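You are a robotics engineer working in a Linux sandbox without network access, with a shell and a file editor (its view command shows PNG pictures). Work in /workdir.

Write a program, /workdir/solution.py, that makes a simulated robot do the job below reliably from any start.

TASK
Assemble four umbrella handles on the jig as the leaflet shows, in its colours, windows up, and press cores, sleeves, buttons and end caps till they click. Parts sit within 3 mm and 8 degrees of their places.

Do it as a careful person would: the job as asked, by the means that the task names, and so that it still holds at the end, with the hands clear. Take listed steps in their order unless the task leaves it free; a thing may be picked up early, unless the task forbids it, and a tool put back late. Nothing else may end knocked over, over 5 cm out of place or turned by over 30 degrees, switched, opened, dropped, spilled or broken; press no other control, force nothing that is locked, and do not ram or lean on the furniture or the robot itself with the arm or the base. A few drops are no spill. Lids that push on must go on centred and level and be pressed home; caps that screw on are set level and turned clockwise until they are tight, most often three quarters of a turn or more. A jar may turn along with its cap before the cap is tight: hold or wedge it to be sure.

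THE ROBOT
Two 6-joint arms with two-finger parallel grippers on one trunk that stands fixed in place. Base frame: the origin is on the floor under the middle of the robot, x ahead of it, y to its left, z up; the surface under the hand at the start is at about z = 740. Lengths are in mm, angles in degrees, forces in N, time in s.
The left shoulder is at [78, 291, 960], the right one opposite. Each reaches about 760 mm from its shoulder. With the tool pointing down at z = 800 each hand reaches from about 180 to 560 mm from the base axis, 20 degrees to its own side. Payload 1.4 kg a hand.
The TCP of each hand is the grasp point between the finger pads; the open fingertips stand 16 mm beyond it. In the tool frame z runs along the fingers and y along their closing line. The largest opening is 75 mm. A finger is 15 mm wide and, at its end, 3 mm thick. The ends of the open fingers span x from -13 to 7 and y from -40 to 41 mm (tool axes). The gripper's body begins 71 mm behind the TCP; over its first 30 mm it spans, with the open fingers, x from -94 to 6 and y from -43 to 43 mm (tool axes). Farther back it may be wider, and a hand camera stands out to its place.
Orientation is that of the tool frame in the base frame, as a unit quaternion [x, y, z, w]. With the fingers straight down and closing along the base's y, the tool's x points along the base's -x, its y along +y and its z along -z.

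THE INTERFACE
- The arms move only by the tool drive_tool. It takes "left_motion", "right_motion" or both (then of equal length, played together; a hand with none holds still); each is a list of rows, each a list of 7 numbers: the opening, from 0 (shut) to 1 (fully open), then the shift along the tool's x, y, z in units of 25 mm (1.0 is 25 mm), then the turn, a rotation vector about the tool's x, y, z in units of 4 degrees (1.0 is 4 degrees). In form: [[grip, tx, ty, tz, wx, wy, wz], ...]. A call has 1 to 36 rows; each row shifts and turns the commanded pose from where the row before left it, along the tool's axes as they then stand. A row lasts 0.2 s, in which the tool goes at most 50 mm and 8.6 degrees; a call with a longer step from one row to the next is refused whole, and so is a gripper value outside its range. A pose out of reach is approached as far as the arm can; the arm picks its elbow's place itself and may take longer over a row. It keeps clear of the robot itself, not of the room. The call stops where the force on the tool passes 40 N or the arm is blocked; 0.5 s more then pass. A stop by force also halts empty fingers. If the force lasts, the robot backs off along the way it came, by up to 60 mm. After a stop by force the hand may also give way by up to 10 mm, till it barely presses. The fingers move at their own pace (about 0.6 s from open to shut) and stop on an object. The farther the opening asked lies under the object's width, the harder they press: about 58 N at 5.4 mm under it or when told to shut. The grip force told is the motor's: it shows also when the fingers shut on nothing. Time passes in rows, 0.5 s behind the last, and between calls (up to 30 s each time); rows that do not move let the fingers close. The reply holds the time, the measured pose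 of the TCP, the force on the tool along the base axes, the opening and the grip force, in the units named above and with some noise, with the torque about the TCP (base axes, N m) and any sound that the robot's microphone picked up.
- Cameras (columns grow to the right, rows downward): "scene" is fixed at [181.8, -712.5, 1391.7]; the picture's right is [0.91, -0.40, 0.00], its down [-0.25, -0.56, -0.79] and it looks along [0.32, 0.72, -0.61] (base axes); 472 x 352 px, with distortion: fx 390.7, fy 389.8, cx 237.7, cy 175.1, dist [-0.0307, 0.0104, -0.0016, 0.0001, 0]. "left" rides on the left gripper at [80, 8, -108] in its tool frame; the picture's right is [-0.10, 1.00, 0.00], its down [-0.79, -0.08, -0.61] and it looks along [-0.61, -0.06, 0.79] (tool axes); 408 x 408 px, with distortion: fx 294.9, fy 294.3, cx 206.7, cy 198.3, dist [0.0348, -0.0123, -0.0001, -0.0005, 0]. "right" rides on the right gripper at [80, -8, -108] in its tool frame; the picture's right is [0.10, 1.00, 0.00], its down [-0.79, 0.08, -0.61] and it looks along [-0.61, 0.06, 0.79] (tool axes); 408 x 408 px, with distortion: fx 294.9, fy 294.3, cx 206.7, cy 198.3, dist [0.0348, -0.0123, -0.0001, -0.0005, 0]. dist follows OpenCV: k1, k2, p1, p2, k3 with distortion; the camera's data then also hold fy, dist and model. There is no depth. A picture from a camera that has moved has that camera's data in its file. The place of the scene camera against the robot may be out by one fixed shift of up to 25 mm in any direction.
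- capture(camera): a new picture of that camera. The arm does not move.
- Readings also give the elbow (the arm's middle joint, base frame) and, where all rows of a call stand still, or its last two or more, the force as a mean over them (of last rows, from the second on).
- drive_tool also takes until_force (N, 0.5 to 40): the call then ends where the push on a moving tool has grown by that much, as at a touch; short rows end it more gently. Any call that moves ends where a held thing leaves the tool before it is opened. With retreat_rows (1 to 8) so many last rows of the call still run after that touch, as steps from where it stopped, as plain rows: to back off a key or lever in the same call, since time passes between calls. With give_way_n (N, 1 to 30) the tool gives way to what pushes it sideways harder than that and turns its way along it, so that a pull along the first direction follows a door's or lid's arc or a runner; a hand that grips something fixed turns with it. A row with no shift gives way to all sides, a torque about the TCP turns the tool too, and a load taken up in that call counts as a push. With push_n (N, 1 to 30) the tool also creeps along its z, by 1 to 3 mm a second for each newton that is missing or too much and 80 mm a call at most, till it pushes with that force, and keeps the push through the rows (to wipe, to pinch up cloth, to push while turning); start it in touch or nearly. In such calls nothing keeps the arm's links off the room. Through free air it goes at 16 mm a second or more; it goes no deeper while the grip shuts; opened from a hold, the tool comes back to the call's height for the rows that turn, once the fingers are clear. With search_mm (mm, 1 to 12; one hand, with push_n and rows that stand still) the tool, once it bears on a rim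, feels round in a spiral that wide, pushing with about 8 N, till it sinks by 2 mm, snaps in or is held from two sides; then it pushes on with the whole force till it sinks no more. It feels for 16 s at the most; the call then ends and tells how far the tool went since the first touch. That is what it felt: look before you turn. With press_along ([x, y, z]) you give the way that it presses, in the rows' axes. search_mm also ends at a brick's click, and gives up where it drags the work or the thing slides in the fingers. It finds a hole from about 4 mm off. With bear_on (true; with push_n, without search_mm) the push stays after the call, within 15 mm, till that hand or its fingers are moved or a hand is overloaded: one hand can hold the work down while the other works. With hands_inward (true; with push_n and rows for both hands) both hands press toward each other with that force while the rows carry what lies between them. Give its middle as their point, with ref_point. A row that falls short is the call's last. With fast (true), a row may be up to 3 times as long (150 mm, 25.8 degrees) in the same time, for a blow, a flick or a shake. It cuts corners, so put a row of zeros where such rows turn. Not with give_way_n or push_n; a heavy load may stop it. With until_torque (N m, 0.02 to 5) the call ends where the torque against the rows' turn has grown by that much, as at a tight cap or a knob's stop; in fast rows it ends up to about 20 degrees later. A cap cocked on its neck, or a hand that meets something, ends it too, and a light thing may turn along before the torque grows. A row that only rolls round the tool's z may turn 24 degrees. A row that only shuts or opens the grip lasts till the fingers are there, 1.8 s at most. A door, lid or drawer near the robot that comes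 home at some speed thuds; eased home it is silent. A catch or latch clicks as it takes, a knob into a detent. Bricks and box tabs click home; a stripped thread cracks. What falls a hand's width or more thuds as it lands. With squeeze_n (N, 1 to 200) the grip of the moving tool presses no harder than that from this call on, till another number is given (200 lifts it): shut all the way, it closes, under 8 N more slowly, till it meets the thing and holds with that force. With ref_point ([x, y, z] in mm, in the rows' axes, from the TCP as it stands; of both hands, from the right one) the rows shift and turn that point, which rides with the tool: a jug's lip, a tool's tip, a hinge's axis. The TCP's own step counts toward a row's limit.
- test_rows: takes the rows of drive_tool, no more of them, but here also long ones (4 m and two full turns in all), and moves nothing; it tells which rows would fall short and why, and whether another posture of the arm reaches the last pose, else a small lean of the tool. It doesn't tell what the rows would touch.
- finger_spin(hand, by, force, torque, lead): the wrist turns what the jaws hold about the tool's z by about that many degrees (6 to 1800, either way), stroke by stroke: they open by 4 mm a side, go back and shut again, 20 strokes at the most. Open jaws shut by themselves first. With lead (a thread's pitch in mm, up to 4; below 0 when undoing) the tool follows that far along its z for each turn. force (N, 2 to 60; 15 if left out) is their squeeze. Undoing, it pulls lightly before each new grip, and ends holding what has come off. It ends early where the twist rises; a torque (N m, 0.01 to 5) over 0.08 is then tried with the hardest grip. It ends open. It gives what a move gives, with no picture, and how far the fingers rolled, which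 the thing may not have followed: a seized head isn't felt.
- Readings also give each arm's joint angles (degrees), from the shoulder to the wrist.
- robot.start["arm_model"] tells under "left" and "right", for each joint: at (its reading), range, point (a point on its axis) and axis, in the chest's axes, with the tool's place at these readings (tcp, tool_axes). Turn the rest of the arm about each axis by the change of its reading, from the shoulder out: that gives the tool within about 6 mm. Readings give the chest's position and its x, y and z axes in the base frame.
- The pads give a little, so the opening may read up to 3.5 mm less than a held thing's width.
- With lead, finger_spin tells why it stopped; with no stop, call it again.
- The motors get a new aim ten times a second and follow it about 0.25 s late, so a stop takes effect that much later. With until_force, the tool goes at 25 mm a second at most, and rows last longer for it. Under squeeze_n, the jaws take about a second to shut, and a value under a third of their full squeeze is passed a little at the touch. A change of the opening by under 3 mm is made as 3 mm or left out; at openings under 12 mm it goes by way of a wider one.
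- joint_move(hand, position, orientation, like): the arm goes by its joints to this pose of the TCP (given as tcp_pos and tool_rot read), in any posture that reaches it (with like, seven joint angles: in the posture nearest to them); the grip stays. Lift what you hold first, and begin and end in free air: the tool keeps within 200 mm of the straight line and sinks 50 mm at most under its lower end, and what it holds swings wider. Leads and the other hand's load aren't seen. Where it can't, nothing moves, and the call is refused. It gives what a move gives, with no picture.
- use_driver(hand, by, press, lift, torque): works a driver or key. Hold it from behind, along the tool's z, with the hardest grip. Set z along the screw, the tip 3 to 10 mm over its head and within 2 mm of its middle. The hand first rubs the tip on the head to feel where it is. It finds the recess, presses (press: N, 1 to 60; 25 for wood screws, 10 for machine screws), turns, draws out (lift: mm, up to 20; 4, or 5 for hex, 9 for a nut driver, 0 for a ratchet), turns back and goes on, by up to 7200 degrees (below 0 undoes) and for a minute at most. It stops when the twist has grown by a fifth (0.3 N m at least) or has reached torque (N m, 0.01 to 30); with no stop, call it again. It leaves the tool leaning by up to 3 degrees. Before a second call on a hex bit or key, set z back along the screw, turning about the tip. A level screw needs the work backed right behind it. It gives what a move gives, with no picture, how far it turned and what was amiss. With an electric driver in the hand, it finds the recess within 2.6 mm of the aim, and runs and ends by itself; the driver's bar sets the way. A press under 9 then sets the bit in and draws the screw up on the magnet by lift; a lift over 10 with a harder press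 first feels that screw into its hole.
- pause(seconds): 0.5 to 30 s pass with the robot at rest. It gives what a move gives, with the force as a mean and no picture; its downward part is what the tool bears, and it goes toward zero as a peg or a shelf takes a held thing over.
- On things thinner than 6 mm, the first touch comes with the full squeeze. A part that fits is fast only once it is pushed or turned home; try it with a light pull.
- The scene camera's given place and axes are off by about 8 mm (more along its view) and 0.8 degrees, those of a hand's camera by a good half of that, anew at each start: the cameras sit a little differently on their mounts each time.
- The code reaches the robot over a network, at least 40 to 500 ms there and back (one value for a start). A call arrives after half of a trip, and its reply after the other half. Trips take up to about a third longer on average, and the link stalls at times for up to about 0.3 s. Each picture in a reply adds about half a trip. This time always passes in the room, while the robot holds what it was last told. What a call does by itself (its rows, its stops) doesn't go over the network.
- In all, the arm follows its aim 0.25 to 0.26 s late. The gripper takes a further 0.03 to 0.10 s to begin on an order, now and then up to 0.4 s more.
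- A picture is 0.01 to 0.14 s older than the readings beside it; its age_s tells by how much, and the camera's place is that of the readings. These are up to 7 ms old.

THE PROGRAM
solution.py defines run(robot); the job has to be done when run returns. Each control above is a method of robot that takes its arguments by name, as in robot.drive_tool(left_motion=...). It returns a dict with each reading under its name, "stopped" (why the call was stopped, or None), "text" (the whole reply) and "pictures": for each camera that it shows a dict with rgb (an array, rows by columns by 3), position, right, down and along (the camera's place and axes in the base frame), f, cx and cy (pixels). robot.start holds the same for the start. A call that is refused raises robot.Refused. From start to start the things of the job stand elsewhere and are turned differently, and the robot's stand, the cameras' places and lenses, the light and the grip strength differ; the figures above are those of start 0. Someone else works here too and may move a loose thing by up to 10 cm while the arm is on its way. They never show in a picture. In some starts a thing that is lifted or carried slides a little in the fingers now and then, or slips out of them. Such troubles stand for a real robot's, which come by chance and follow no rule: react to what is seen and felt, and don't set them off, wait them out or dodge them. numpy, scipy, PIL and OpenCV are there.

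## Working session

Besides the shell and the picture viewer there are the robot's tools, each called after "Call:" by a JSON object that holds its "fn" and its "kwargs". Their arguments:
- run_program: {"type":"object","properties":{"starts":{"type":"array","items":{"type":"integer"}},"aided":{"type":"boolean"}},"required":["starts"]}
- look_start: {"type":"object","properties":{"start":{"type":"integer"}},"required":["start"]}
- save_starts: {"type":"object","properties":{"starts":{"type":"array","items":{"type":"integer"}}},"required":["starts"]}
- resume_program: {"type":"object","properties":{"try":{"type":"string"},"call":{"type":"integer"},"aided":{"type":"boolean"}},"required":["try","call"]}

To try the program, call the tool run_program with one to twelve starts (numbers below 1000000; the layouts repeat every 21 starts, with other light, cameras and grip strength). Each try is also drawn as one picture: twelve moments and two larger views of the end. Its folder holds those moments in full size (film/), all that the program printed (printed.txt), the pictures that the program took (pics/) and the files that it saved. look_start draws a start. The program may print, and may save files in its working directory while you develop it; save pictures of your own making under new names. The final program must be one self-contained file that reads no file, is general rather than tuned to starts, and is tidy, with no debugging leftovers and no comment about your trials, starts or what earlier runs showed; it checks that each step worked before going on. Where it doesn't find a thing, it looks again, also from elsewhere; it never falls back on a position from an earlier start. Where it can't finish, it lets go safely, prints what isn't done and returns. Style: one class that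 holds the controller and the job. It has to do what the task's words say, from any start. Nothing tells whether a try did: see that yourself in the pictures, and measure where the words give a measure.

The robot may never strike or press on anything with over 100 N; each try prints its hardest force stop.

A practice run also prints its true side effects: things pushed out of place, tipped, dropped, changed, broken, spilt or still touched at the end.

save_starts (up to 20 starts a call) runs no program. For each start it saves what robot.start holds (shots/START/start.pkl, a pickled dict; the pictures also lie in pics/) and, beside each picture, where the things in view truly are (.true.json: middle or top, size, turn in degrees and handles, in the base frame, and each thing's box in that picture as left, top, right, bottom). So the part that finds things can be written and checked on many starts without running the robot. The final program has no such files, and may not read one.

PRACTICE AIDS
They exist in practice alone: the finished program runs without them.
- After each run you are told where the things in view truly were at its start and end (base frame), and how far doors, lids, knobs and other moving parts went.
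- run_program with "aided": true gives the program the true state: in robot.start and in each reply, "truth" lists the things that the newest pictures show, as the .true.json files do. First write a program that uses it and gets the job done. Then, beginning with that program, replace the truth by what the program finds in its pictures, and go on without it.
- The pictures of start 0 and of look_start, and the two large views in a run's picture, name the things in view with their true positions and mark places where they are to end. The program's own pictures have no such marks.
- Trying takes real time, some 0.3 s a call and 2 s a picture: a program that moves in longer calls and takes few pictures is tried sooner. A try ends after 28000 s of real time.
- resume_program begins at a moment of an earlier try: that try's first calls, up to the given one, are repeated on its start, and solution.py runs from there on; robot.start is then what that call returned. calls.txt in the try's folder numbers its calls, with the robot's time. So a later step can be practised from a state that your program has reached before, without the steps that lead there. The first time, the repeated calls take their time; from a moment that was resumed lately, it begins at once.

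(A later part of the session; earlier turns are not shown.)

Call:
{"fn": "run_program", "kwargs": {"starts": [0,1,3,5,6,8,10,11,13,14], "aided": true}}

```text
start 0: the program ran to its end; ended at 259 s after 192 calls; force stops 0; side effects: hj sleeve0 is still touched; picture: runs/020_start0/film.png
truly, at the start (base frame, mm): beige catch middle [616.0, 19.0, 753.0], turned 52.0 degrees; beige catch middle [355.0, -44.0, 753.0], turned -135.0 degrees; beige catch middle [635.0, -330.0, 753.0], turned -26.0 degrees; beige catch middle [497.0, 8.0, 761.0], turned 150.0 degrees; sprung core middle [351.0, -144.0, 767.0], turned 177.0 degrees; sprung core middle [348.0, -206.0, 767.0], turned 177.0 degrees; sprung core middle [345.0, -268.0, 767.0], turned 177.0 degrees; sprung core middle [341.0, -330.0, 767.0], turned 177.0 degrees; black grip sleeve middle [336.0, 396.0, 770.0], turned 167.0 degrees; blue grip sleeve middle [363.0, 517.0, 770.0], turned 167.0 degrees; pink grip sleeve middle [349.0, 456.0, 770.0], turned 167.0 degrees; teal grip sleeve middle [322.0, 335.0, 770.0], turned 167.0 degrees; red button middle [415.0, -322.0, 744.0], turned -58.0 degrees; white button middle [357.0, -4.0, 744.0], turned 171.0 degrees; black button middle [412.0, -166.0, 744.0], turned 124.0 degrees; yellow button middle [431.0, 58.0, 744.0], turned -56.0 degrees
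truly, at the end (base frame, mm): beige catch middle [494.0, 29.0, 786.0], turned 2.0 degrees; beige catch middle [635.0, -330.0, 753.0], turned -26.0 degrees; beige catch middle [491.0, 1.0, 754.0], turned 159.0 degrees; sprung core middle [483.0, 30.0, 782.0], turned 91.0 degrees; sprung core middle [348.0, -206.0, 767.0], turned 177.0 degrees; sprung core middle [345.0, -268.0, 767.0], turned 177.0 degrees; sprung core middle [341.0, -330.0, 767.0], turned 177.0 degrees; black grip sleeve middle [448.0, 31.0, 791.0], turned -12.0 degrees; red button middle [415.0, -322.0, 744.0], turned -58.0 degrees; white button middle [357.0, -4.0, 744.0], turned 171.0 degrees; yellow button middle [431.0, 58.0, 744.0], turned -56.0 degrees; end cap middle [597.0, 202.0, 770.0], turned -142.0 degrees; core holder middle [347.0, -237.0, 750.0], turned -93.0 degrees; ring holder middle [477.0, -258.0, 751.0], turned -90.0 degrees; leaflet middle [753.0, 135.0, 873.0], turned -87.0 degrees; sleeve holder middle [345.0, 425.0, 747.0], turned -103.0 degrees

start 1: the program ran to its end; ended at 258 s after 191 calls; force stops 0; side effects: none; picture: runs/020_start1/film.png
truly, at the start (base frame, mm): beige catch middle [588.0, -144.0, 753.0], turned 40.0 degrees; beige catch middle [533.0, -87.0, 753.0], turned 83.0 degrees; beige catch middle [398.0, -38.0, 753.0], turned -128.0 degrees; beige catch middle [402.0, 122.0, 753.0], turned -38.0 degrees; sprung core middle [360.0, -104.0, 767.0], turned -179.0 degrees; sprung core middle [361.0, -166.0, 767.0], turned -179.0 degrees; sprung core middle [362.0, -228.0, 767.0], turned -179.0 degrees; sprung core middle [363.0, -290.0, 767.0], turned -179.0 degrees; black grip sleeve middle [365.0, 267.0, 770.0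], turned -178.0 degrees; blue grip sleeve middle [361.0, 391.0, 770.0], turned -178.0 degrees; pink grip sleeve middle [363.0, 329.0, 770.0], turned -178.0 degrees; teal grip sleeve middle [367.0, 205.0, 770.0], turned -178.0 degrees; red button middle [581.0, 18.0, 744.0], turned 13.0 degrees; white button middle [296.0, -248.0, 744.0], turned 32.0 degrees; yellow button middle [571.0, -297.0, 744.0], turned 143.0 degrees; end cap middle [520.0, 375.0, 770.0], turned -152.0 degrees
truly, at the end (base frame, mm): beige catch middle [588.0, -144.0, 753.0], turned 40.0 degrees; beige catch middle [533.0, -87.0, 753.0], turned 83.0 degrees; beige catch middle [402.0, 122.0, 753.0], turned -38.0 degrees; sprung core middle [483.0, 80.0, 782.0], turned -90.0 degrees; sprung core middle [361.0, -166.0, 767.0], turned -179.0 degrees; sprung core middle [362.0, -228.0, 767.0], turned -179.0 degrees; sprung core middle [363.0, -290.0, 767.0], turned -179.0 degrees; black grip sleeve middle [450.0, 81.0, 776.0], turned -170.0 degrees; teal grip sleeve middle [367.0, 205.0, 770.0], turned 180.0 degrees; white button middle [296.0, -248.0, 744.0], turned 32.0 degrees; yellow button middle [571.0, -297.0, 744.0], turned 143.0 degrees; end cap middle [520.0, 375.0, 770.0], turned -152.0 degrees; end cap middle [531.0, 498.0, 770.0], turned -152.0 degrees; end cap middle [526.0, 437.0, 770.0], turned -152.0 degrees; end cap middle [514.0, 313.0, 770.0], turned -152.0 degrees; sleeve holder middle [366.0, 298.0, 747.0], turned -88.0 degrees

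start 3: the program ran to its end; ended at 195 s after 155 calls; force stops 0; side effects: hj sleeve3 is still touched; picture: runs/020_start3/film.png
truly, at the start (base frame, mm): beige catch middle [382.0, -437.0, 753.0], turned -85.0 degrees; beige catch middle [486.0, -165.0, 753.0], turned 92.0 degrees; beige catch middle [287.0, -27.0, 753.0], turned 81.0 degrees; beige catch middle [378.0, -124.0, 753.0], turned 81.0 degrees; sprung core middle [309.0, -106.0, 767.0], turned 175.0 degrees; sprung core middle [303.0, -168.0, 767.0], turned 175.0 degrees; sprung core middle [297.0, -230.0, 767.0], turned 175.0 degrees; sprung core middle [291.0, -291.0, 767.0], turned 175.0 degrees; black grip sleeve middle [277.0, 247.0, 770.0], turned -178.0 degrees; blue grip sleeve middle [273.0, 371.0, 770.0], turned -178.0 degrees; pink grip sleeve middle [275.0, 309.0, 770.0], turned -178.0 degrees; teal grip sleeve middle [279.0, 185.0, 770.0], turned -178.0 degrees; red button middle [440.0, -94.0, 752.0], turned -6.0 degrees; white button middle [525.0, -135.0, 744.0], turned 97.0 degrees; black button middle [211.0, -330.0, 744.0], turned 62.0 degrees; yellow button middle [511.0, -423.0, 744.0], turned 164.0 degrees
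truly, at the end (base frame, mm): beige catch middle [444.0, -21.0, 786.0], turned 3.0 degrees; beige catch middle [486.0, -165.0, 753.0], turned 92.0 degrees; beige catch middle [287.0, -27.0, 753.0], turned 81.0 degrees; beige catch middle [378.0, -124.0, 753.0], turned 81.0 degrees; sprung core middle [433.0, -20.0, 782.0], turned -88.0 degrees; sprung core middle [303.0, -168.0, 767.0], turned 175.0 degrees; sprung core middle [297.0, -230.0, 767.0], turned 175.0 degrees; sprung core middle [291.0, -291.0, 767.0], turned 175.0 degrees; black grip sleeve middle [277.0, 247.0, 770.0], turned -180.0 degrees; blue grip sleeve middle [273.0, 371.0, 770.0], turned -180.0 degrees; pink grip sleeve middle [275.0, 309.0, 770.0], turned -180.0 degrees; teal grip sleeve middle [399.0, -19.0, 786.0], turned -21.0 degrees; red button middle [440.0, -94.0, 752.0], turned -6.0 degrees; white button middle [525.0, -135.0, 744.0], turned 97.0 degrees; black button middle [211.0, -330.0, 744.0], turned 62.0 degrees; yellow button middle [511.0, -423.0, 744.0], turned 164.0 degrees

start 5: the program ran to its end; ended at 329 s after 245 calls; force stops 0; side effects: hj sleeve0 is still touched; picture: runs/020_start5/film.png
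truly, at the start (base frame, mm): beige catch middle [516.0, -522.0, 753.0], turned 135.0 degrees; beige catch middle [381.0, 54.0, 753.0], turned -46.0 degrees; beige catch middle [278.0, -174.0, 753.0], turned -102.0 degrees; beige catch middle [283.0, -345.0, 753.0], turned -145.0 degrees; sprung core middle [359.0, -197.0, 767.0], turned 180.0 degrees; sprung core middle [359.0, -259.0, 767.0], turned -180.0 degrees; sprung core middle [359.0, -321.0, 767.0], turned 180.0 degrees; sprung core middle [359.0, -383.0, 767.0], turned 180.0 degrees; black grip sleeve middle [346.0, 309.0, 770.0], turned 175.0 degrees; blue grip sleeve middle [356.0, 433.0, 770.0], turned 175.0 degrees; pink grip sleeve middle [351.0, 371.0, 770.0], turned 175.0 degrees; teal grip sleeve middle [341.0, 248.0, 770.0], turned 175.0 degrees; red button middle [477.0, -400.0, 754.0], turned -56.0 degrees; white button middle [320.0, -132.0, 744.0], turned -139.0 degrees; black button middle [256.0, -261.0, 744.0], turned -48.0 degrees; yellow button middle [566.0, -299.0, 744.0], turned -36.0 degrees
truly, at the end (base frame, mm): beige catch middle [495.0, -20.0, 786.0], turned -180.0 degrees; beige catch middle [381.0, 54.0, 753.0], turned -46.0 degrees; beige catch middle [278.0, -174.0, 753.0], turned -102.0 degrees; beige catch middle [283.0, -345.0, 753.0], turned -145.0 degrees; sprung core middle [483.0, -20.0, 782.0], turned -90.0 degrees; sprung core middle [359.0, -259.0, 767.0], turned -180.0 degrees; sprung core middle [359.0, -321.0, 767.0], turned -180.0 degrees; sprung core middle [359.0, -383.0, 767.0], turned -180.0 degrees; black grip sleeve middle [438.0, -19.0, 776.0], turned -101.0 degrees; red button middle [477.0, -400.0, 754.0], turned -56.0 degrees; black button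 middle [256.0, -261.0, 744.0], turned -48.0 degrees; yellow button middle [566.0, -299.0, 744.0], turned -36.0 degrees; end cap middle [459.0, 416.0, 770.0], turned -137.0 degrees; core holder middle [360.0, -290.0, 750.0], turned -90.0 degrees; leaflet middle [711.0, -25.0, 873.0], turned -90.0 degrees; ring holder middle [479.0, -293.0, 751.0], turned -91.0 degrees

start 6: the program did not end by itself; ended at 71 s after 53 calls; force stops 0; side effects: none; picture: runs/020_start6/film.png
truly, at the start (base frame, mm): beige catch middle [285.0, -432.0, 753.0], turned 160.0 degrees; beige catch middle [614.0, -215.0, 753.0], turned 101.0 degrees; beige catch middle [350.0, 148.0, 753.0], turned 65.0 degrees; beige catch middle [242.0, -58.0, 753.0], turned 148.0 degrees; sprung core middle [320.0, -139.0, 767.0], turned -180.0 degrees; sprung core middle [320.0, -201.0, 767.0], turned -180.0 degrees; sprung core middle [320.0, -263.0, 767.0], turned -180.0 degrees; sprung core middle [320.0, -325.0, 767.0], turned -180.0 degrees; black grip sleeve middle [266.0, 342.0, 770.0], turned 174.0 degrees; blue grip sleeve middle [278.0, 465.0, 770.0], turned 174.0 degrees; pink grip sleeve middle [272.0, 404.0, 770.0], turned 174.0 degrees; teal grip sleeve middle [260.0, 280.0, 770.0], turned 174.0 degrees; red button middle [214.0, -207.0, 744.0], turned -72.0 degrees; white button middle [225.0, -133.0, 744.0], turned 170.0 degrees; black button middle [260.0, -10.0, 744.0], turned 13.0 degrees; yellow button middle [256.0, -351.0, 744.0], turned -152.0 degrees
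truly, at the end (base frame, mm): beige catch middle [614.0, -215.0, 753.0], turned 101.0 degrees; beige catch middle [350.0, 148.0, 753.0], turned 65.0 degrees; beige catch middle [242.0, -58.0, 753.0], turned 148.0 degrees; sprung core middle [320.0, -139.0, 767.0], turned -180.0 degrees; sprung core middle [320.0, -201.0, 767.0], turned -180.0 degrees; sprung core middle [320.0, -263.0, 767.0], turned -180.0 degrees; black grip sleeve middle [266.0, 342.0, 770.0], turned 174.0 degrees; blue grip sleeve middle [278.0, 465.0, 770.0], turned 174.0 degrees; pink grip sleeve middle [272.0, 404.0, 770.0], turned 174.0 degrees; teal grip sleeve middle [260.0, 280.0, 770.0], turned 174.0 degrees; red button middle [214.0, -207.0, 744.0], turned -72.0 degrees; white button middle [225.0, -133.0, 744.0], turned 170.0 degrees; black button middle [260.0, -10.0, 744.0], turned 13.0 degrees; end cap middle [429.0, 372.0, 770.0], turned -159.0 degrees; end cap middle [454.0, 493.0, 770.0], turned -159.0 degrees; end cap middle [442.0, 432.0, 770.0], turned -159.0 degrees

start 8: the program ran to its end; ended at 344 s after 191 calls; force stops 0; side effects: hj sleeve0 is still touched; picture: runs/020_start8/film.png
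truly, at the start (base frame, mm): beige catch middle [479.0, -80.0, 761.0], turned -69.0 degrees; beige catch middle [583.0, -8.0, 753.0], turned -94.0 degrees; beige catch middle [563.0, -411.0, 753.0], turned 110.0 degrees; sprung core middle [366.0, -205.0, 767.0], turned 162.0 degrees; sprung core middle [347.0, -264.0, 767.0], turned 162.0 degrees; sprung core middle [327.0, -323.0, 767.0], turned 162.0 degrees; sprung core middle [307.0, -381.0, 767.0], turned 162.0 degrees; black grip sleeve middle [347.0, 264.0, 770.0], turned 176.0 degrees; blue grip sleeve middle [355.0, 388.0, 770.0], turned 176.0 degrees; pink grip sleeve middle [351.0, 326.0, 770.0], turned 176.0 degrees; teal grip sleeve middle [343.0, 202.0, 770.0], turned 176.0 degrees; red button middle [528.0, -183.0, 744.0], turned 174.0 degrees; white button middle [428.0, -149.0, 744.0], turned 84.0 degrees; end cap middle [568.0, 244.0, 770.0], turned -144.0 degrees; end cap middle [561.0, 368.0, 770.0], turned -144.0 degrees; end cap middle [565.0, 306.0, 770.0], turned -144.0 degrees
truly, at the end (base frame, mm): beige catch middle [495.0, -20.0, 786.0], turned 180.0 degrees; beige catch middle [528.0, -258.0, 746.0], turned 30.0 degrees; beige catch middle [583.0, -8.0, 753.0], turned -94.0 degrees; beige catch middle [563.0, -411.0, 753.0], turned 110.0 degrees; sprung core middle [483.0, -20.0, 782.0], turned -93.0 degrees; sprung core middle [347.0, -264.0, 767.0], turned 162.0 degrees; sprung core middle [327.0, -323.0, 767.0], turned 162.0 degrees; sprung core middle [307.0, -381.0, 767.0], turned 162.0 degrees; black grip sleeve middle [441.0, -20.0, 789.0], turned -12.0 degrees; blue grip sleeve middle [355.0, 388.0, 770.0], turned 176.0 degrees; pink grip sleeve middle [351.0, 326.0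, 770.0], turned 176.0 degrees; teal grip sleeve middle [343.0, 202.0, 770.0], turned 176.0 degrees; red button middle [528.0, -183.0, 744.0], turned 174.0 degrees; white button middle [428.0, -149.0, 744.0], turned 84.0 degrees; black button middle [577.0, -270.0, 744.0], turned 131.0 degrees; yellow button middle [421.0, -452.0, 744.0], turned -40.0 degrees

start 10: the program ran to its end; ended at 116 s after 101 calls; force stops 0; side effects: none; picture: runs/020_start10/film.png
truly, at the start (base frame, mm): beige catch middle [274.0, -112.0, 753.0], turned -23.0 degrees; beige catch middle [359.0, 10.0, 753.0], turned -170.0 degrees; beige catch middle [269.0, -12.0, 753.0], turned -131.0 degrees; sprung core middle [359.0, -147.0, 767.0], turned -180.0 degrees; sprung core middle [359.0, -209.0, 767.0], turned 180.0 degrees; sprung core middle [359.0, -271.0, 767.0], turned -180.0 degrees; sprung core middle [359.0, -333.0, 767.0], turned -180.0 degrees; black grip sleeve middle [307.0, 282.0, 770.0], turned 179.0 degrees; blue grip sleeve middle [309.0, 406.0, 770.0], turned 179.0 degrees; pink grip sleeve middle [308.0, 344.0, 770.0], turned 179.0 degrees; teal grip sleeve middle [307.0, 220.0, 770.0], turned 179.0 degrees; red button middle [450.0, -393.0, 744.0], turned 118.0 degrees; white button middle [409.0, -175.0, 744.0], turned 31.0 degrees; black button middle [556.0, -207.0, 744.0], turned 166.0 degrees; yellow button middle [306.0, -226.0, 744.0], turned -19.0 degrees; end cap middle [492.0, 382.0, 770.0], turned -176.0 degrees
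truly, at the end (base frame, mm): sprung core middle [481.0, 30.0, 779.0], turned 159.0 degrees; sprung core middle [359.0, -209.0, 767.0], turned 0.0 degrees; sprung core middle [359.0, -271.0, 767.0], turned 0.0 degrees; sprung core middle [359.0, -333.0, 767.0], turned 0.0 degrees; black grip sleeve middle [307.0, 282.0, 770.0], turned 179.0 degrees; blue grip sleeve middle [309.0, 406.0, 770.0], turned 179.0 degrees; pink grip sleeve middle [308.0, 344.0, 770.0], turned 179.0 degrees; red button middle [450.0, -393.0, 744.0], turned 118.0 degrees; white button middle [409.0, -175.0, 744.0], turned 31.0 degrees; black button middle [556.0, -207.0, 744.0], turned 166.0 degrees; yellow button middle [306.0, -226.0, 744.0], turned -19.0 degrees; leaflet middle [721.0, -9.0, 873.0], turned -81.0 degrees; core holder middle [360.0, -240.0, 750.0], turned -90.0 degrees; ring holder middle [470.0, -240.0, 751.0], turned -90.0 degrees

start 11: the program ran to its end; ended at 316 s after 210 calls; force stops 0; side effects: hj core0 is still touched; picture: runs/020_start11/film.png
truly, at the start (base frame, mm): beige catch middle [379.0, -39.0, 753.0], turned -162.0 degrees; beige catch middle [445.0, -53.0, 753.0], turned -90.0 degrees; beige catch middle [323.0, -248.0, 753.0], turned 164.0 degrees; beige catch middle [331.0, -26.0, 753.0], turned -180.0 degrees; sprung core middle [393.0, -134.0, 767.0], turned -175.0 degrees; sprung core middle [398.0, -196.0, 767.0], turned -175.0 degrees; sprung core middle [404.0, -258.0, 767.0], turned -175.0 degrees; sprung core middle [410.0, -319.0, 767.0], turned -175.0 degrees; black grip sleeve middle [365.0, 258.0, 770.0], turned 179.0 degrees; blue grip sleeve middle [366.0, 382.0, 770.0], turned 179.0 degrees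; pink grip sleeve middle [365.0, 320.0, 770.0], turned 179.0 degrees; teal grip sleeve middle [364.0, 196.0, 770.0], turned 179.0 degrees; red button middle [573.0, -370.0, 744.0], turned 106.0 degrees; white button middle [633.0, -338.0, 744.0], turned -78.0 degrees; black button middle [330.0, 98.0, 744.0], turned -39.0 degrees; yellow button middle [485.0, -83.0, 744.0], turned 27.0 degrees
truly, at the end (base frame, mm): beige catch middle [405.0, 7.0, 753.0], turned -161.0 degrees; beige catch middle [445.0, -53.0, 753.0], turned -90.0 degrees; beige catch middle [323.0, -248.0, 753.0], turned 164.0 degrees; beige catch middle [331.0, -26.0, 753.0], turned -180.0 degrees; sprung core middle [533.0, 30.0, 782.0], turned 90.0 degrees; sprung core middle [398.0, -196.0, 767.0], turned 5.0 degrees; sprung core middle [404.0, -258.0, 767.0], turned 5.0 degrees; sprung core middle [410.0, -319.0, 767.0], turned 5.0 degrees; black grip sleeve middle [365.0, 258.0, 770.0], turned 179.0 degrees; blue grip sleeve middle [366.0, 382.0, 770.0], turned 179.0 degrees; pink grip sleeve middle [365.0, 320.0, 770.0], turned 179.0 degrees; teal grip sleeve middle [364.0, 196.0, 770.0], turned 179.0 degrees; red button middle [573.0, -370.0, 744.0], turned 106.0 degrees; white button middle [633.0, -338.0, 744.0], turned -78.0 degrees; black button middle [330.0, 98.0, 744.0], turned -39.0 degrees; yellow button middle [485.0, -83.0, 744.0], turned 27.0 degrees

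start 13: the program ran to its end; ended at 157 s after 96 calls; force stops 0; side effects: none; picture: runs/020_start13/film.png
truly, at the start (base frame, mm): beige catch middle [231.0, -44.0, 753.0], turned 32.0 degrees; beige catch middle [275.0, 136.0, 753.0], turned -75.0 degrees; beige catch middle [451.0, 58.0, 761.0], turned -86.0 degrees; beige catch middle [376.0, -72.0, 753.0], turned -36.0 degrees; sprung core middle [306.0, -176.0, 767.0], turned 178.0 degrees; sprung core middle [304.0, -238.0, 767.0], turned 178.0 degrees; sprung core middle [302.0, -300.0, 767.0], turned 178.0 degrees; sprung core middle [299.0, -362.0, 767.0], turned 178.0 degrees; black grip sleeve middle [258.0, 292.0, 770.0], turned 175.0 degrees; blue grip sleeve middle [268.0, 415.0, 770.0], turned 175.0 degrees; pink grip sleeve middle [263.0, 353.0, 770.0], turned 175.0 degrees; teal grip sleeve middle [253.0, 230.0, 770.0], turned 175.0 degrees; red button middle [293.0, -417.0, 744.0], turned -84.0 degrees; white button middle [281.0, -91.0, 744.0], turned -91.0 degrees; black button middle [516.0, -312.0, 744.0], turned -38.0 degrees; yellow button middle [446.0, 140.0, 752.0], turned -21.0 degrees
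truly, at the end (base frame, mm): beige catch middle [231.0, -44.0, 753.0], turned 32.0 degrees; beige catch middle [275.0, 136.0, 753.0], turned -75.0 degrees; beige catch middle [452.0, 59.0, 761.0], turned -87.0 degrees; beige catch middle [376.0, -72.0, 753.0], turned -36.0 degrees; sprung core middle [431.0, 30.0, 779.0], turned -180.0 degrees; sprung core middle [304.0, -238.0, 767.0], turned 178.0 degrees; black grip sleeve middle [258.0, 292.0, 770.0], turned 175.0 degrees; blue grip sleeve middle [268.0, 415.0, 770.0], turned 175.0 degrees; pink grip sleeve middle [263.0, 353.0, 770.0], turned 175.0 degrees; teal grip sleeve middle [253.0, 230.0, 770.0], turned 175.0 degrees; yellow button middle [446.0, 140.0, 752.0], turned -21.0 degrees; end cap middle [490.0, 335.0, 770.0], turned -120.0 degrees; end cap middle [435.0, 446.0, 770.0], turned -120.0 degrees; end cap middle [462.0, 390.0, 770.0], turned -120.0 degrees; end cap middle [518.0, 279.0, 770.0], turned -120.0 degrees; sleeve holder middle [263.0, 322.0, 747.0], turned -95.0 degrees

start 14: the program ran to its end; ended at 277 s after 183 calls; force stops 0; side effects: hj sleeve0 is still touched; picture: runs/020_start14/film.png
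truly, at the start (base frame, mm): beige catch middle [501.0, -457.0, 753.0], turned -132.0 degrees; beige catch middle [274.0, -188.0, 753.0], turned 144.0 degrees; beige catch middle [587.0, -23.0, 753.0], turned 151.0 degrees; beige catch middle [395.0, -16.0, 753.0], turned 77.0 degrees; sprung core middle [367.0, -150.0, 767.0], turned 176.0 degrees; sprung core middle [362.0, -212.0, 767.0], turned 176.0 degrees; sprung core middle [357.0, -274.0, 767.0], turned 176.0 degrees; sprung core middle [352.0, -336.0, 767.0], turned 176.0 degrees; black grip sleeve middle [362.0, 336.0, 770.0], turned 176.0 degrees; blue grip sleeve middle [371.0, 459.0, 770.0], turned 176.0 degrees; pink grip sleeve middle [367.0, 397.0, 770.0], turned 176.0 degrees; teal grip sleeve middle [358.0, 274.0, 770.0], turned 176.0 degrees; red button middle [526.0, -234.0, 746.0], turned 94.0 degrees; white button middle [279.0, -372.0, 744.0], turned -108.0 degrees; black button middle [559.0, -261.0, 744.0], turned -175.0 degrees; yellow button middle [380.0, -94.0, 744.0], turned 138.0 degrees
truly, at the end (base frame, mm): beige catch middle [501.0, -457.0, 753.0], turned -132.0 degrees; beige catch middle [274.0, -188.0, 753.0], turned 144.0 degrees; beige catch middle [587.0, -23.0, 753.0], turned 151.0 degrees; beige catch middle [494.0, 30.0, 786.0], turned -179.0 degrees; sprung core middle [483.0, 30.0, 782.0], turned 89.0 degrees; sprung core middle [362.0, -212.0, 767.0], turned -4.0 degrees; sprung core middle [357.0, -274.0, 767.0], turned -4.0 degrees; sprung core middle [352.0, -336.0, 767.0], turned -4.0 degrees; black grip sleeve middle [449.0, 30.0, 789.0], turned -18.0 degrees; pink grip sleeve middle [367.0, 397.0, 770.0], turned 175.0 degrees; teal grip sleeve middle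 [358.0, 274.0, 770.0], turned 175.0 degrees; red button middle [526.0, -234.0, 746.0], turned 94.0 degrees; white button middle [279.0, -372.0, 744.0], turned -108.0 degrees; black button middle [559.0, -261.0, 744.0], turned -175.0 degrees; yellow button middle [380.0, -94.0, 744.0], turned 138.0 degrees; end cap middle [526.0, 381.0, 770.0], turned -134.0 degrees
```

```bash
cd /workdir && cat runs/020_start0/out.txt | cut -c1-200; cat runs/020_start6/printed.txt | tail; tail -5 runs/020_start6/out.txt
```

```text
   jig True Q 0.69 [ 3.48 -1.29 -0.   -0.44  0.1   0.11]
   jig True Q 0.64 [-0.1  -1.47  0.51 -0.35 -0.14  0.04]
   jig True Q 0.63 [-0.13 -0.43 -0.35  0.01 -0.11  0.05]
   jig True Q 0.76 [ 0.73 -0.1   0.23 -0.   -0.13  0.07]
   jig True Q 0.74 [ 0.9   0.23  2.66  0.13 -0.15  0.06]
   jig True Q 0.71 [ 0.26 -0.37 -1.41 -0.04  0.16 -0.1 ]
STATE setup call 54 t 60.6
== core 2 left cost 0.1 [  2.43   0.     4.29   0.   -30.     0.  ] [ 347.29 -148.04  767.  ] cpu 0.1 call 54
   locate core Q 0.55 [ 0.25 -1.64  3.58 -0.24 -0.03  0.46]
   locate core Q 0.48 [-0.19  0.56  0.97  0.12 -0.02  0.35]
   locate core Q 0.54 [-1.28 -0.89  0.47 -0.24  0.8   0.08]
   settle 0.76 in 4
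   grip gap 33.2 Q 0.50 [-1.43  0.    1.03  0.8  -0.05 -0.42] 
   grip gap 33.2 Q 0.43 [-0.58  0.12  0.61  1.43 -0.06  0.17] 
   jig True Q 0.64 [-0.33 -1.51  0.97 -0.16 -0.13 -0.08]
   grip gap 33.2 Q 0.42 [-0.47  0.07  0.53  1.3   0.31 -0.03] 
   jig True Q 0.64 [ 0.49  1.19 -0.17 -0.02  0.02  0.19]
STATE core2 call 72 t 85.5
   grip gap 33.2 Q 0.46 [-0.58 -0.08  0.62  0.66  0.34 -0.59] 
   jig True Q 0.64 [ 0.32  0.64  0.12 -0.01 -0.01  0.09]
   settle 1.16 in 3
   grip gap 33.2 Q 0.42 [0.03 0.09 0.19 1.74 0.37 0.22] 
   jig True Q 0.65 [ 0.1   0.01  0.1   0.03 -0.04  0.01]
   settle 0.62 in 2
   slide to 3.0: 12.3 [-0.16  0.1 ] -> 6.8 [0.53 0.03] aside None
   slide to 3.0: 6.8 [0.53 0.03] -> 6.5 [ 0.69 -0.13] aside None
   settle 2.35 in 3
   slide to 3.0: 11.1 [-1.6   0.01] -> 7.6 [0.77 0.12] aside None
   slide to 3.0: 7.6 [0.77 0.12] -> 7.3 [0.88 0.29] aside None
   settle 0.47 in 3
   slide to 3.0: 11.9 [-0.84  0.13] -> 9.1 [-1.43 -0.  ] aside None
   slide to 3.0: 9.1 [-1.43 -0.  ] -> 9.1 [-1.55 -0.31] aside None
   grip gap 33.2 Q 0.41 [0.53 0.13 0.11 2.99 1.46 0.49] 
   jig True Q 0.64 [-0.31 -0.65 -0.27  0.01 -0.01 -0.06]
   settle 1.04 in 3
   slide to 3.0: 12.0 [-0.51  0.47] -> 8.3 [-1.33 -0.43] aside None
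   slide to 3.0: 8.3 [-1.33 -0.43] -> 8.5 [-1.33 -0.69] aside None
   settle 0.81 in 2
   slide to 3.0: 11.3 [-0.53  1.09] -> 5.1 [ 1.25 -0.44] aside None
   slide to -1.5: 5.1 [ 1.25 -0.44] -> -0.3 [ 1.28 -0.61] aside [-0.5  1. ]
   [117] REPLY ['heard: snap'] ['heard']
   press True at 24.0 of 25.6 [2.74 0.17 0.83]
  in True (np.float64(-2.860241572983565), array([1.25, 0.13])) [([483.0, 30.0, 782.0], 90.0, 90)]
  open [([483.0, 30.0, 782.0], 90.0, 90)]
   jig True Q 0.66 [ 0.78  1.03 -0.17 -0.02 -0.04  0.2 ]
   locate core Q 0.50 [-0.23  0.08  0.73 -2.23  2.9   0.37]
  after [([483.0, 30.0, 782.0], 90.0, 90)]
== catch 2 left cost 0.0 [ -1.33   0.    16.01   0.   -15.     0.  ] [356.28 -48.3  753.  ] cpu 0.2 call 123
   locate catch Q 0.63 [ 8.05 -2.88  2.19 -0.08 -0.56 -0.11]
   locate catch Q 0.62 [-0.84  0.04  0.11  0.29 -0.45  0.65]
   locate catch Q 0.63 [-0.83 -0.02  0.07  0.03 -0.09 -0.37]
   settle 0.51 in 3
   grip gap 21.3 Q 0.61 [-0.77  0.06 -0.88 -0.06 -0.15  0.28] 
   grip gap 21.3 Q 0.58 [-0.91  0.06 -0.72 -0.07 -0.12  0.31] 
   jig True Q 0.68 [ 1.47  0.17  1.19 -0.15 -0.2   0.1 ]
   grip gap 21.3 Q 0.56 [-1.4   0.05 -0.53 -0.17 -0.07  0.31] 
   jig True Q 0.67 [ 0.01 -0.37 -0.09 -0.03 -0.02 -0.04]
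STATE catch2 call 140 t 179.9
   grip gap 21.3 Q 0.56 [-1.48  0.12 -0.34  0.17  0.37  0.4 ] 
   jig True Q 0.66 [ 0.15  0.06  0.15 -0.01 -0.04  0.02]
   settle 0.96 in 1
   grip gap 21.3 Q 0.49 [-1.61  0.1   0.06 -0.06  0.55  0.19] 
   jig True Q 0.67 [ 0.06  0.22  0.05  0.03  0.   -0.01]
   settle 0.92 in 0
   slide to 14.2: 23.5 [ 0.28 -0.05] -> 21.4 [ 0.7  -0.49] aside None
   slide to 14.2: 21.4 [ 0.7  -0.49] -> 21.4 [ 0.82 -0.49] aside None
   settle 2.19 in 3
   slide to 14.2: 24.2 [ 0.45 -0.65] -> 21.4 [ 0.63 -0.78] aside None
   slide to 14.2: 21.4 [ 0.63 -0.78] -> 21.3 [ 0.74 -0.64] aside None
   settle 0.89 in 2
   slide to 14.2: 22.7 [-0.81  0.3 ] -> 15.7 [-0.13 -0.3 ] aside None
   slide to 10.5: 15.7 [-0.13 -0.3 ] -> 13.1 [ 0.22 -0.32] aside [-0.5  0. ]
  in True (np.float64(12.886084029147375), array([ 0.47, -0.67])) [([494.0, 29.0, 798.0], 1.0, 1), ([491.0, 1.0, 754.0], 159.0, 77)]
  open [([494.0, 30.0, 786.0], 0.0, 1), ([491.0, 1.0, 754.0], 159.0, 77)]
   jig True Q 0.68 [ 0.5   0.73 -0.82 -0.01 -0.    0.14]
   locate catch Q 0.31 [-0.47 -0.13  0.78 -1.22  0.92  0.31]
  after [([494.0, 30.0, 786.0], 0.0, 1), ([491.0, 1.0, 754.0], 159.0, 77)]
== sleeve 2 left cost 0.0 [ -8.93   0.     6.11   0.   -12.     0.  ] [337.28 391.7  770.  ] cpu 0.1 call 162
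   locate sleeve Q 0.58 [-3.    1.48 -0.04  0.07  1.4  -0.21]
   locate sleeve Q 0.59 [ 0.16 -0.17  0.55 -0.08  0.25 -0.2 ]
   locate sleeve Q 0.59 [-0.07  0.09  0.18  0.06  0.04  0.12]
   settle 0.70 in 0
   grip gap 38.1 Q 0.62 [ 0.22  0.11 -0.15 -0.2  -0.4   0.23] 
   grip gap 38.1 Q 0.48 [-0.09  0.17  0.58 -0.96 -0.69  0.15] 
   jig True Q 0.50 [-0.01 -0.71  0.74 -0.15 -0.02 -0.01]
   grip gap 38.1 Q 0.60 [-0.17  0.17  0.67  0.04 -0.52  0.12] 
   jig True Q 0.54 [ 0.42  0.26 -0.27 -0.05 -0.02  0.07]
STATE sleeve2 call 176 t 226.7
   grip gap 38.1 Q 0.61 [-0.07  0.2   0.53  0.13 -0.71  0.16] 
   jig True Q 0.55 [-0.03  0.28  0.1  -0.01  0.03  0.03]
   settle 0.75 in 1
   grip gap 38.1 Q 0.61 [-0.09  0.19  0.55 -0.1  -0.78  0.03] 
   jig True Q 0.53 [ 0.08  0.01 -0.09 -0.01 -0.    0.  ]
   settle 0.61 in 0
   slide to 24.2: 32.1 [-0.11  0.05] -> 30.4 [ 1.67 -2.64] aside None
   slide to 24.2: 30.4 [ 1.67 -2.64] -> 30.4 [ 2.99 -5.22] aside None
   settle 0.93 in 1
   slide to 24.2: 31.7 [ 0.04 -0.38] -> 23.8 [0.27 0.64] aside None
   slide to -1.5: 23.8 [0.27 0.64] -> 19.1 [0.63 0.28] aside [0. 0.]
   slide to -2.5: 19.1 [0.63 0.28] -> 19.9 [0.41 0.36] aside [0. 0.]
   wiggle (3, 3)
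   slide to -2.5: 20.0 [0.01 0.25] -> 20.6 [0.22 0.97] aside [0. 0.]
   wiggle (3, 5)
   slide to -2.5: 20.6 [-0.3   0.66] -> 21.4 [ 0.69 -1.18] aside [0. 0.]
   wiggle (3, 7)
Traceback (most recent call last):
  File "solution.py", line 33, in run
    if not one(s,name,2): break
           ~~~^^^^^^^^^^
  File "solution.py", line 17, in one
    else: ok=s.push_home(h,slot,aside)
             ~~~~~~~~~~~^^^^^^^^^^^^^^
  File "/workdir/dev/prog.py", line 1162, in push_home
    left = self.slide(hand, slot, -2.5, aside)
  File "/workdir/dev/ex.py", line 64, in slide
    o=s.offset(h,slot); r=Assembler.slide(s,h,slot,back,aside); print('   slide to %.1f: %.1f'%(back,o[0]),o[1],'-> %.1f'%r,s.offset(h,slot)[1],'aside',aside); return r
                          ~~~~~~~~~~~~~~~^^^^^^^^^^^^^^^^^^^^^
  File "/workdir/dev/prog.py", line 1124, in slide
    if self.steer(hand, self.route(hand, [shift(*way[:3, 3]) @ self.tool(hand)], 4), .1):
                        ~~~~~~~~~~^^^^^^^^^^^^^^^^^^^^^^^^^^^^^^^^^^^^^^^^^^^^^^^^^
  File "/workdir/dev/prog.py", line 883, in route
    raise RuntimeError('a pose is out of reach')
RuntimeError: a pose is out of reach
STATE end call 192 t 259.1
   jig True Q 0.70 [ 1.57  3.42 -4.55  0.78  0.01  0.42]
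   jig True Q 0.65 [-0.88 -2.09  0.62 -0.42 -0.06  0.06]
   jig True Q 0.61 [-0.74 -1.08  0.5  -0.07 -0.07 -0.15]
   jig True Q 0.84 [ 1.7   0.85  0.7  -0.   -0.22  0.07]
   jig True Q 0.79 [-0.76  0.08  1.29 -0.03 -0.08  0.08]
```

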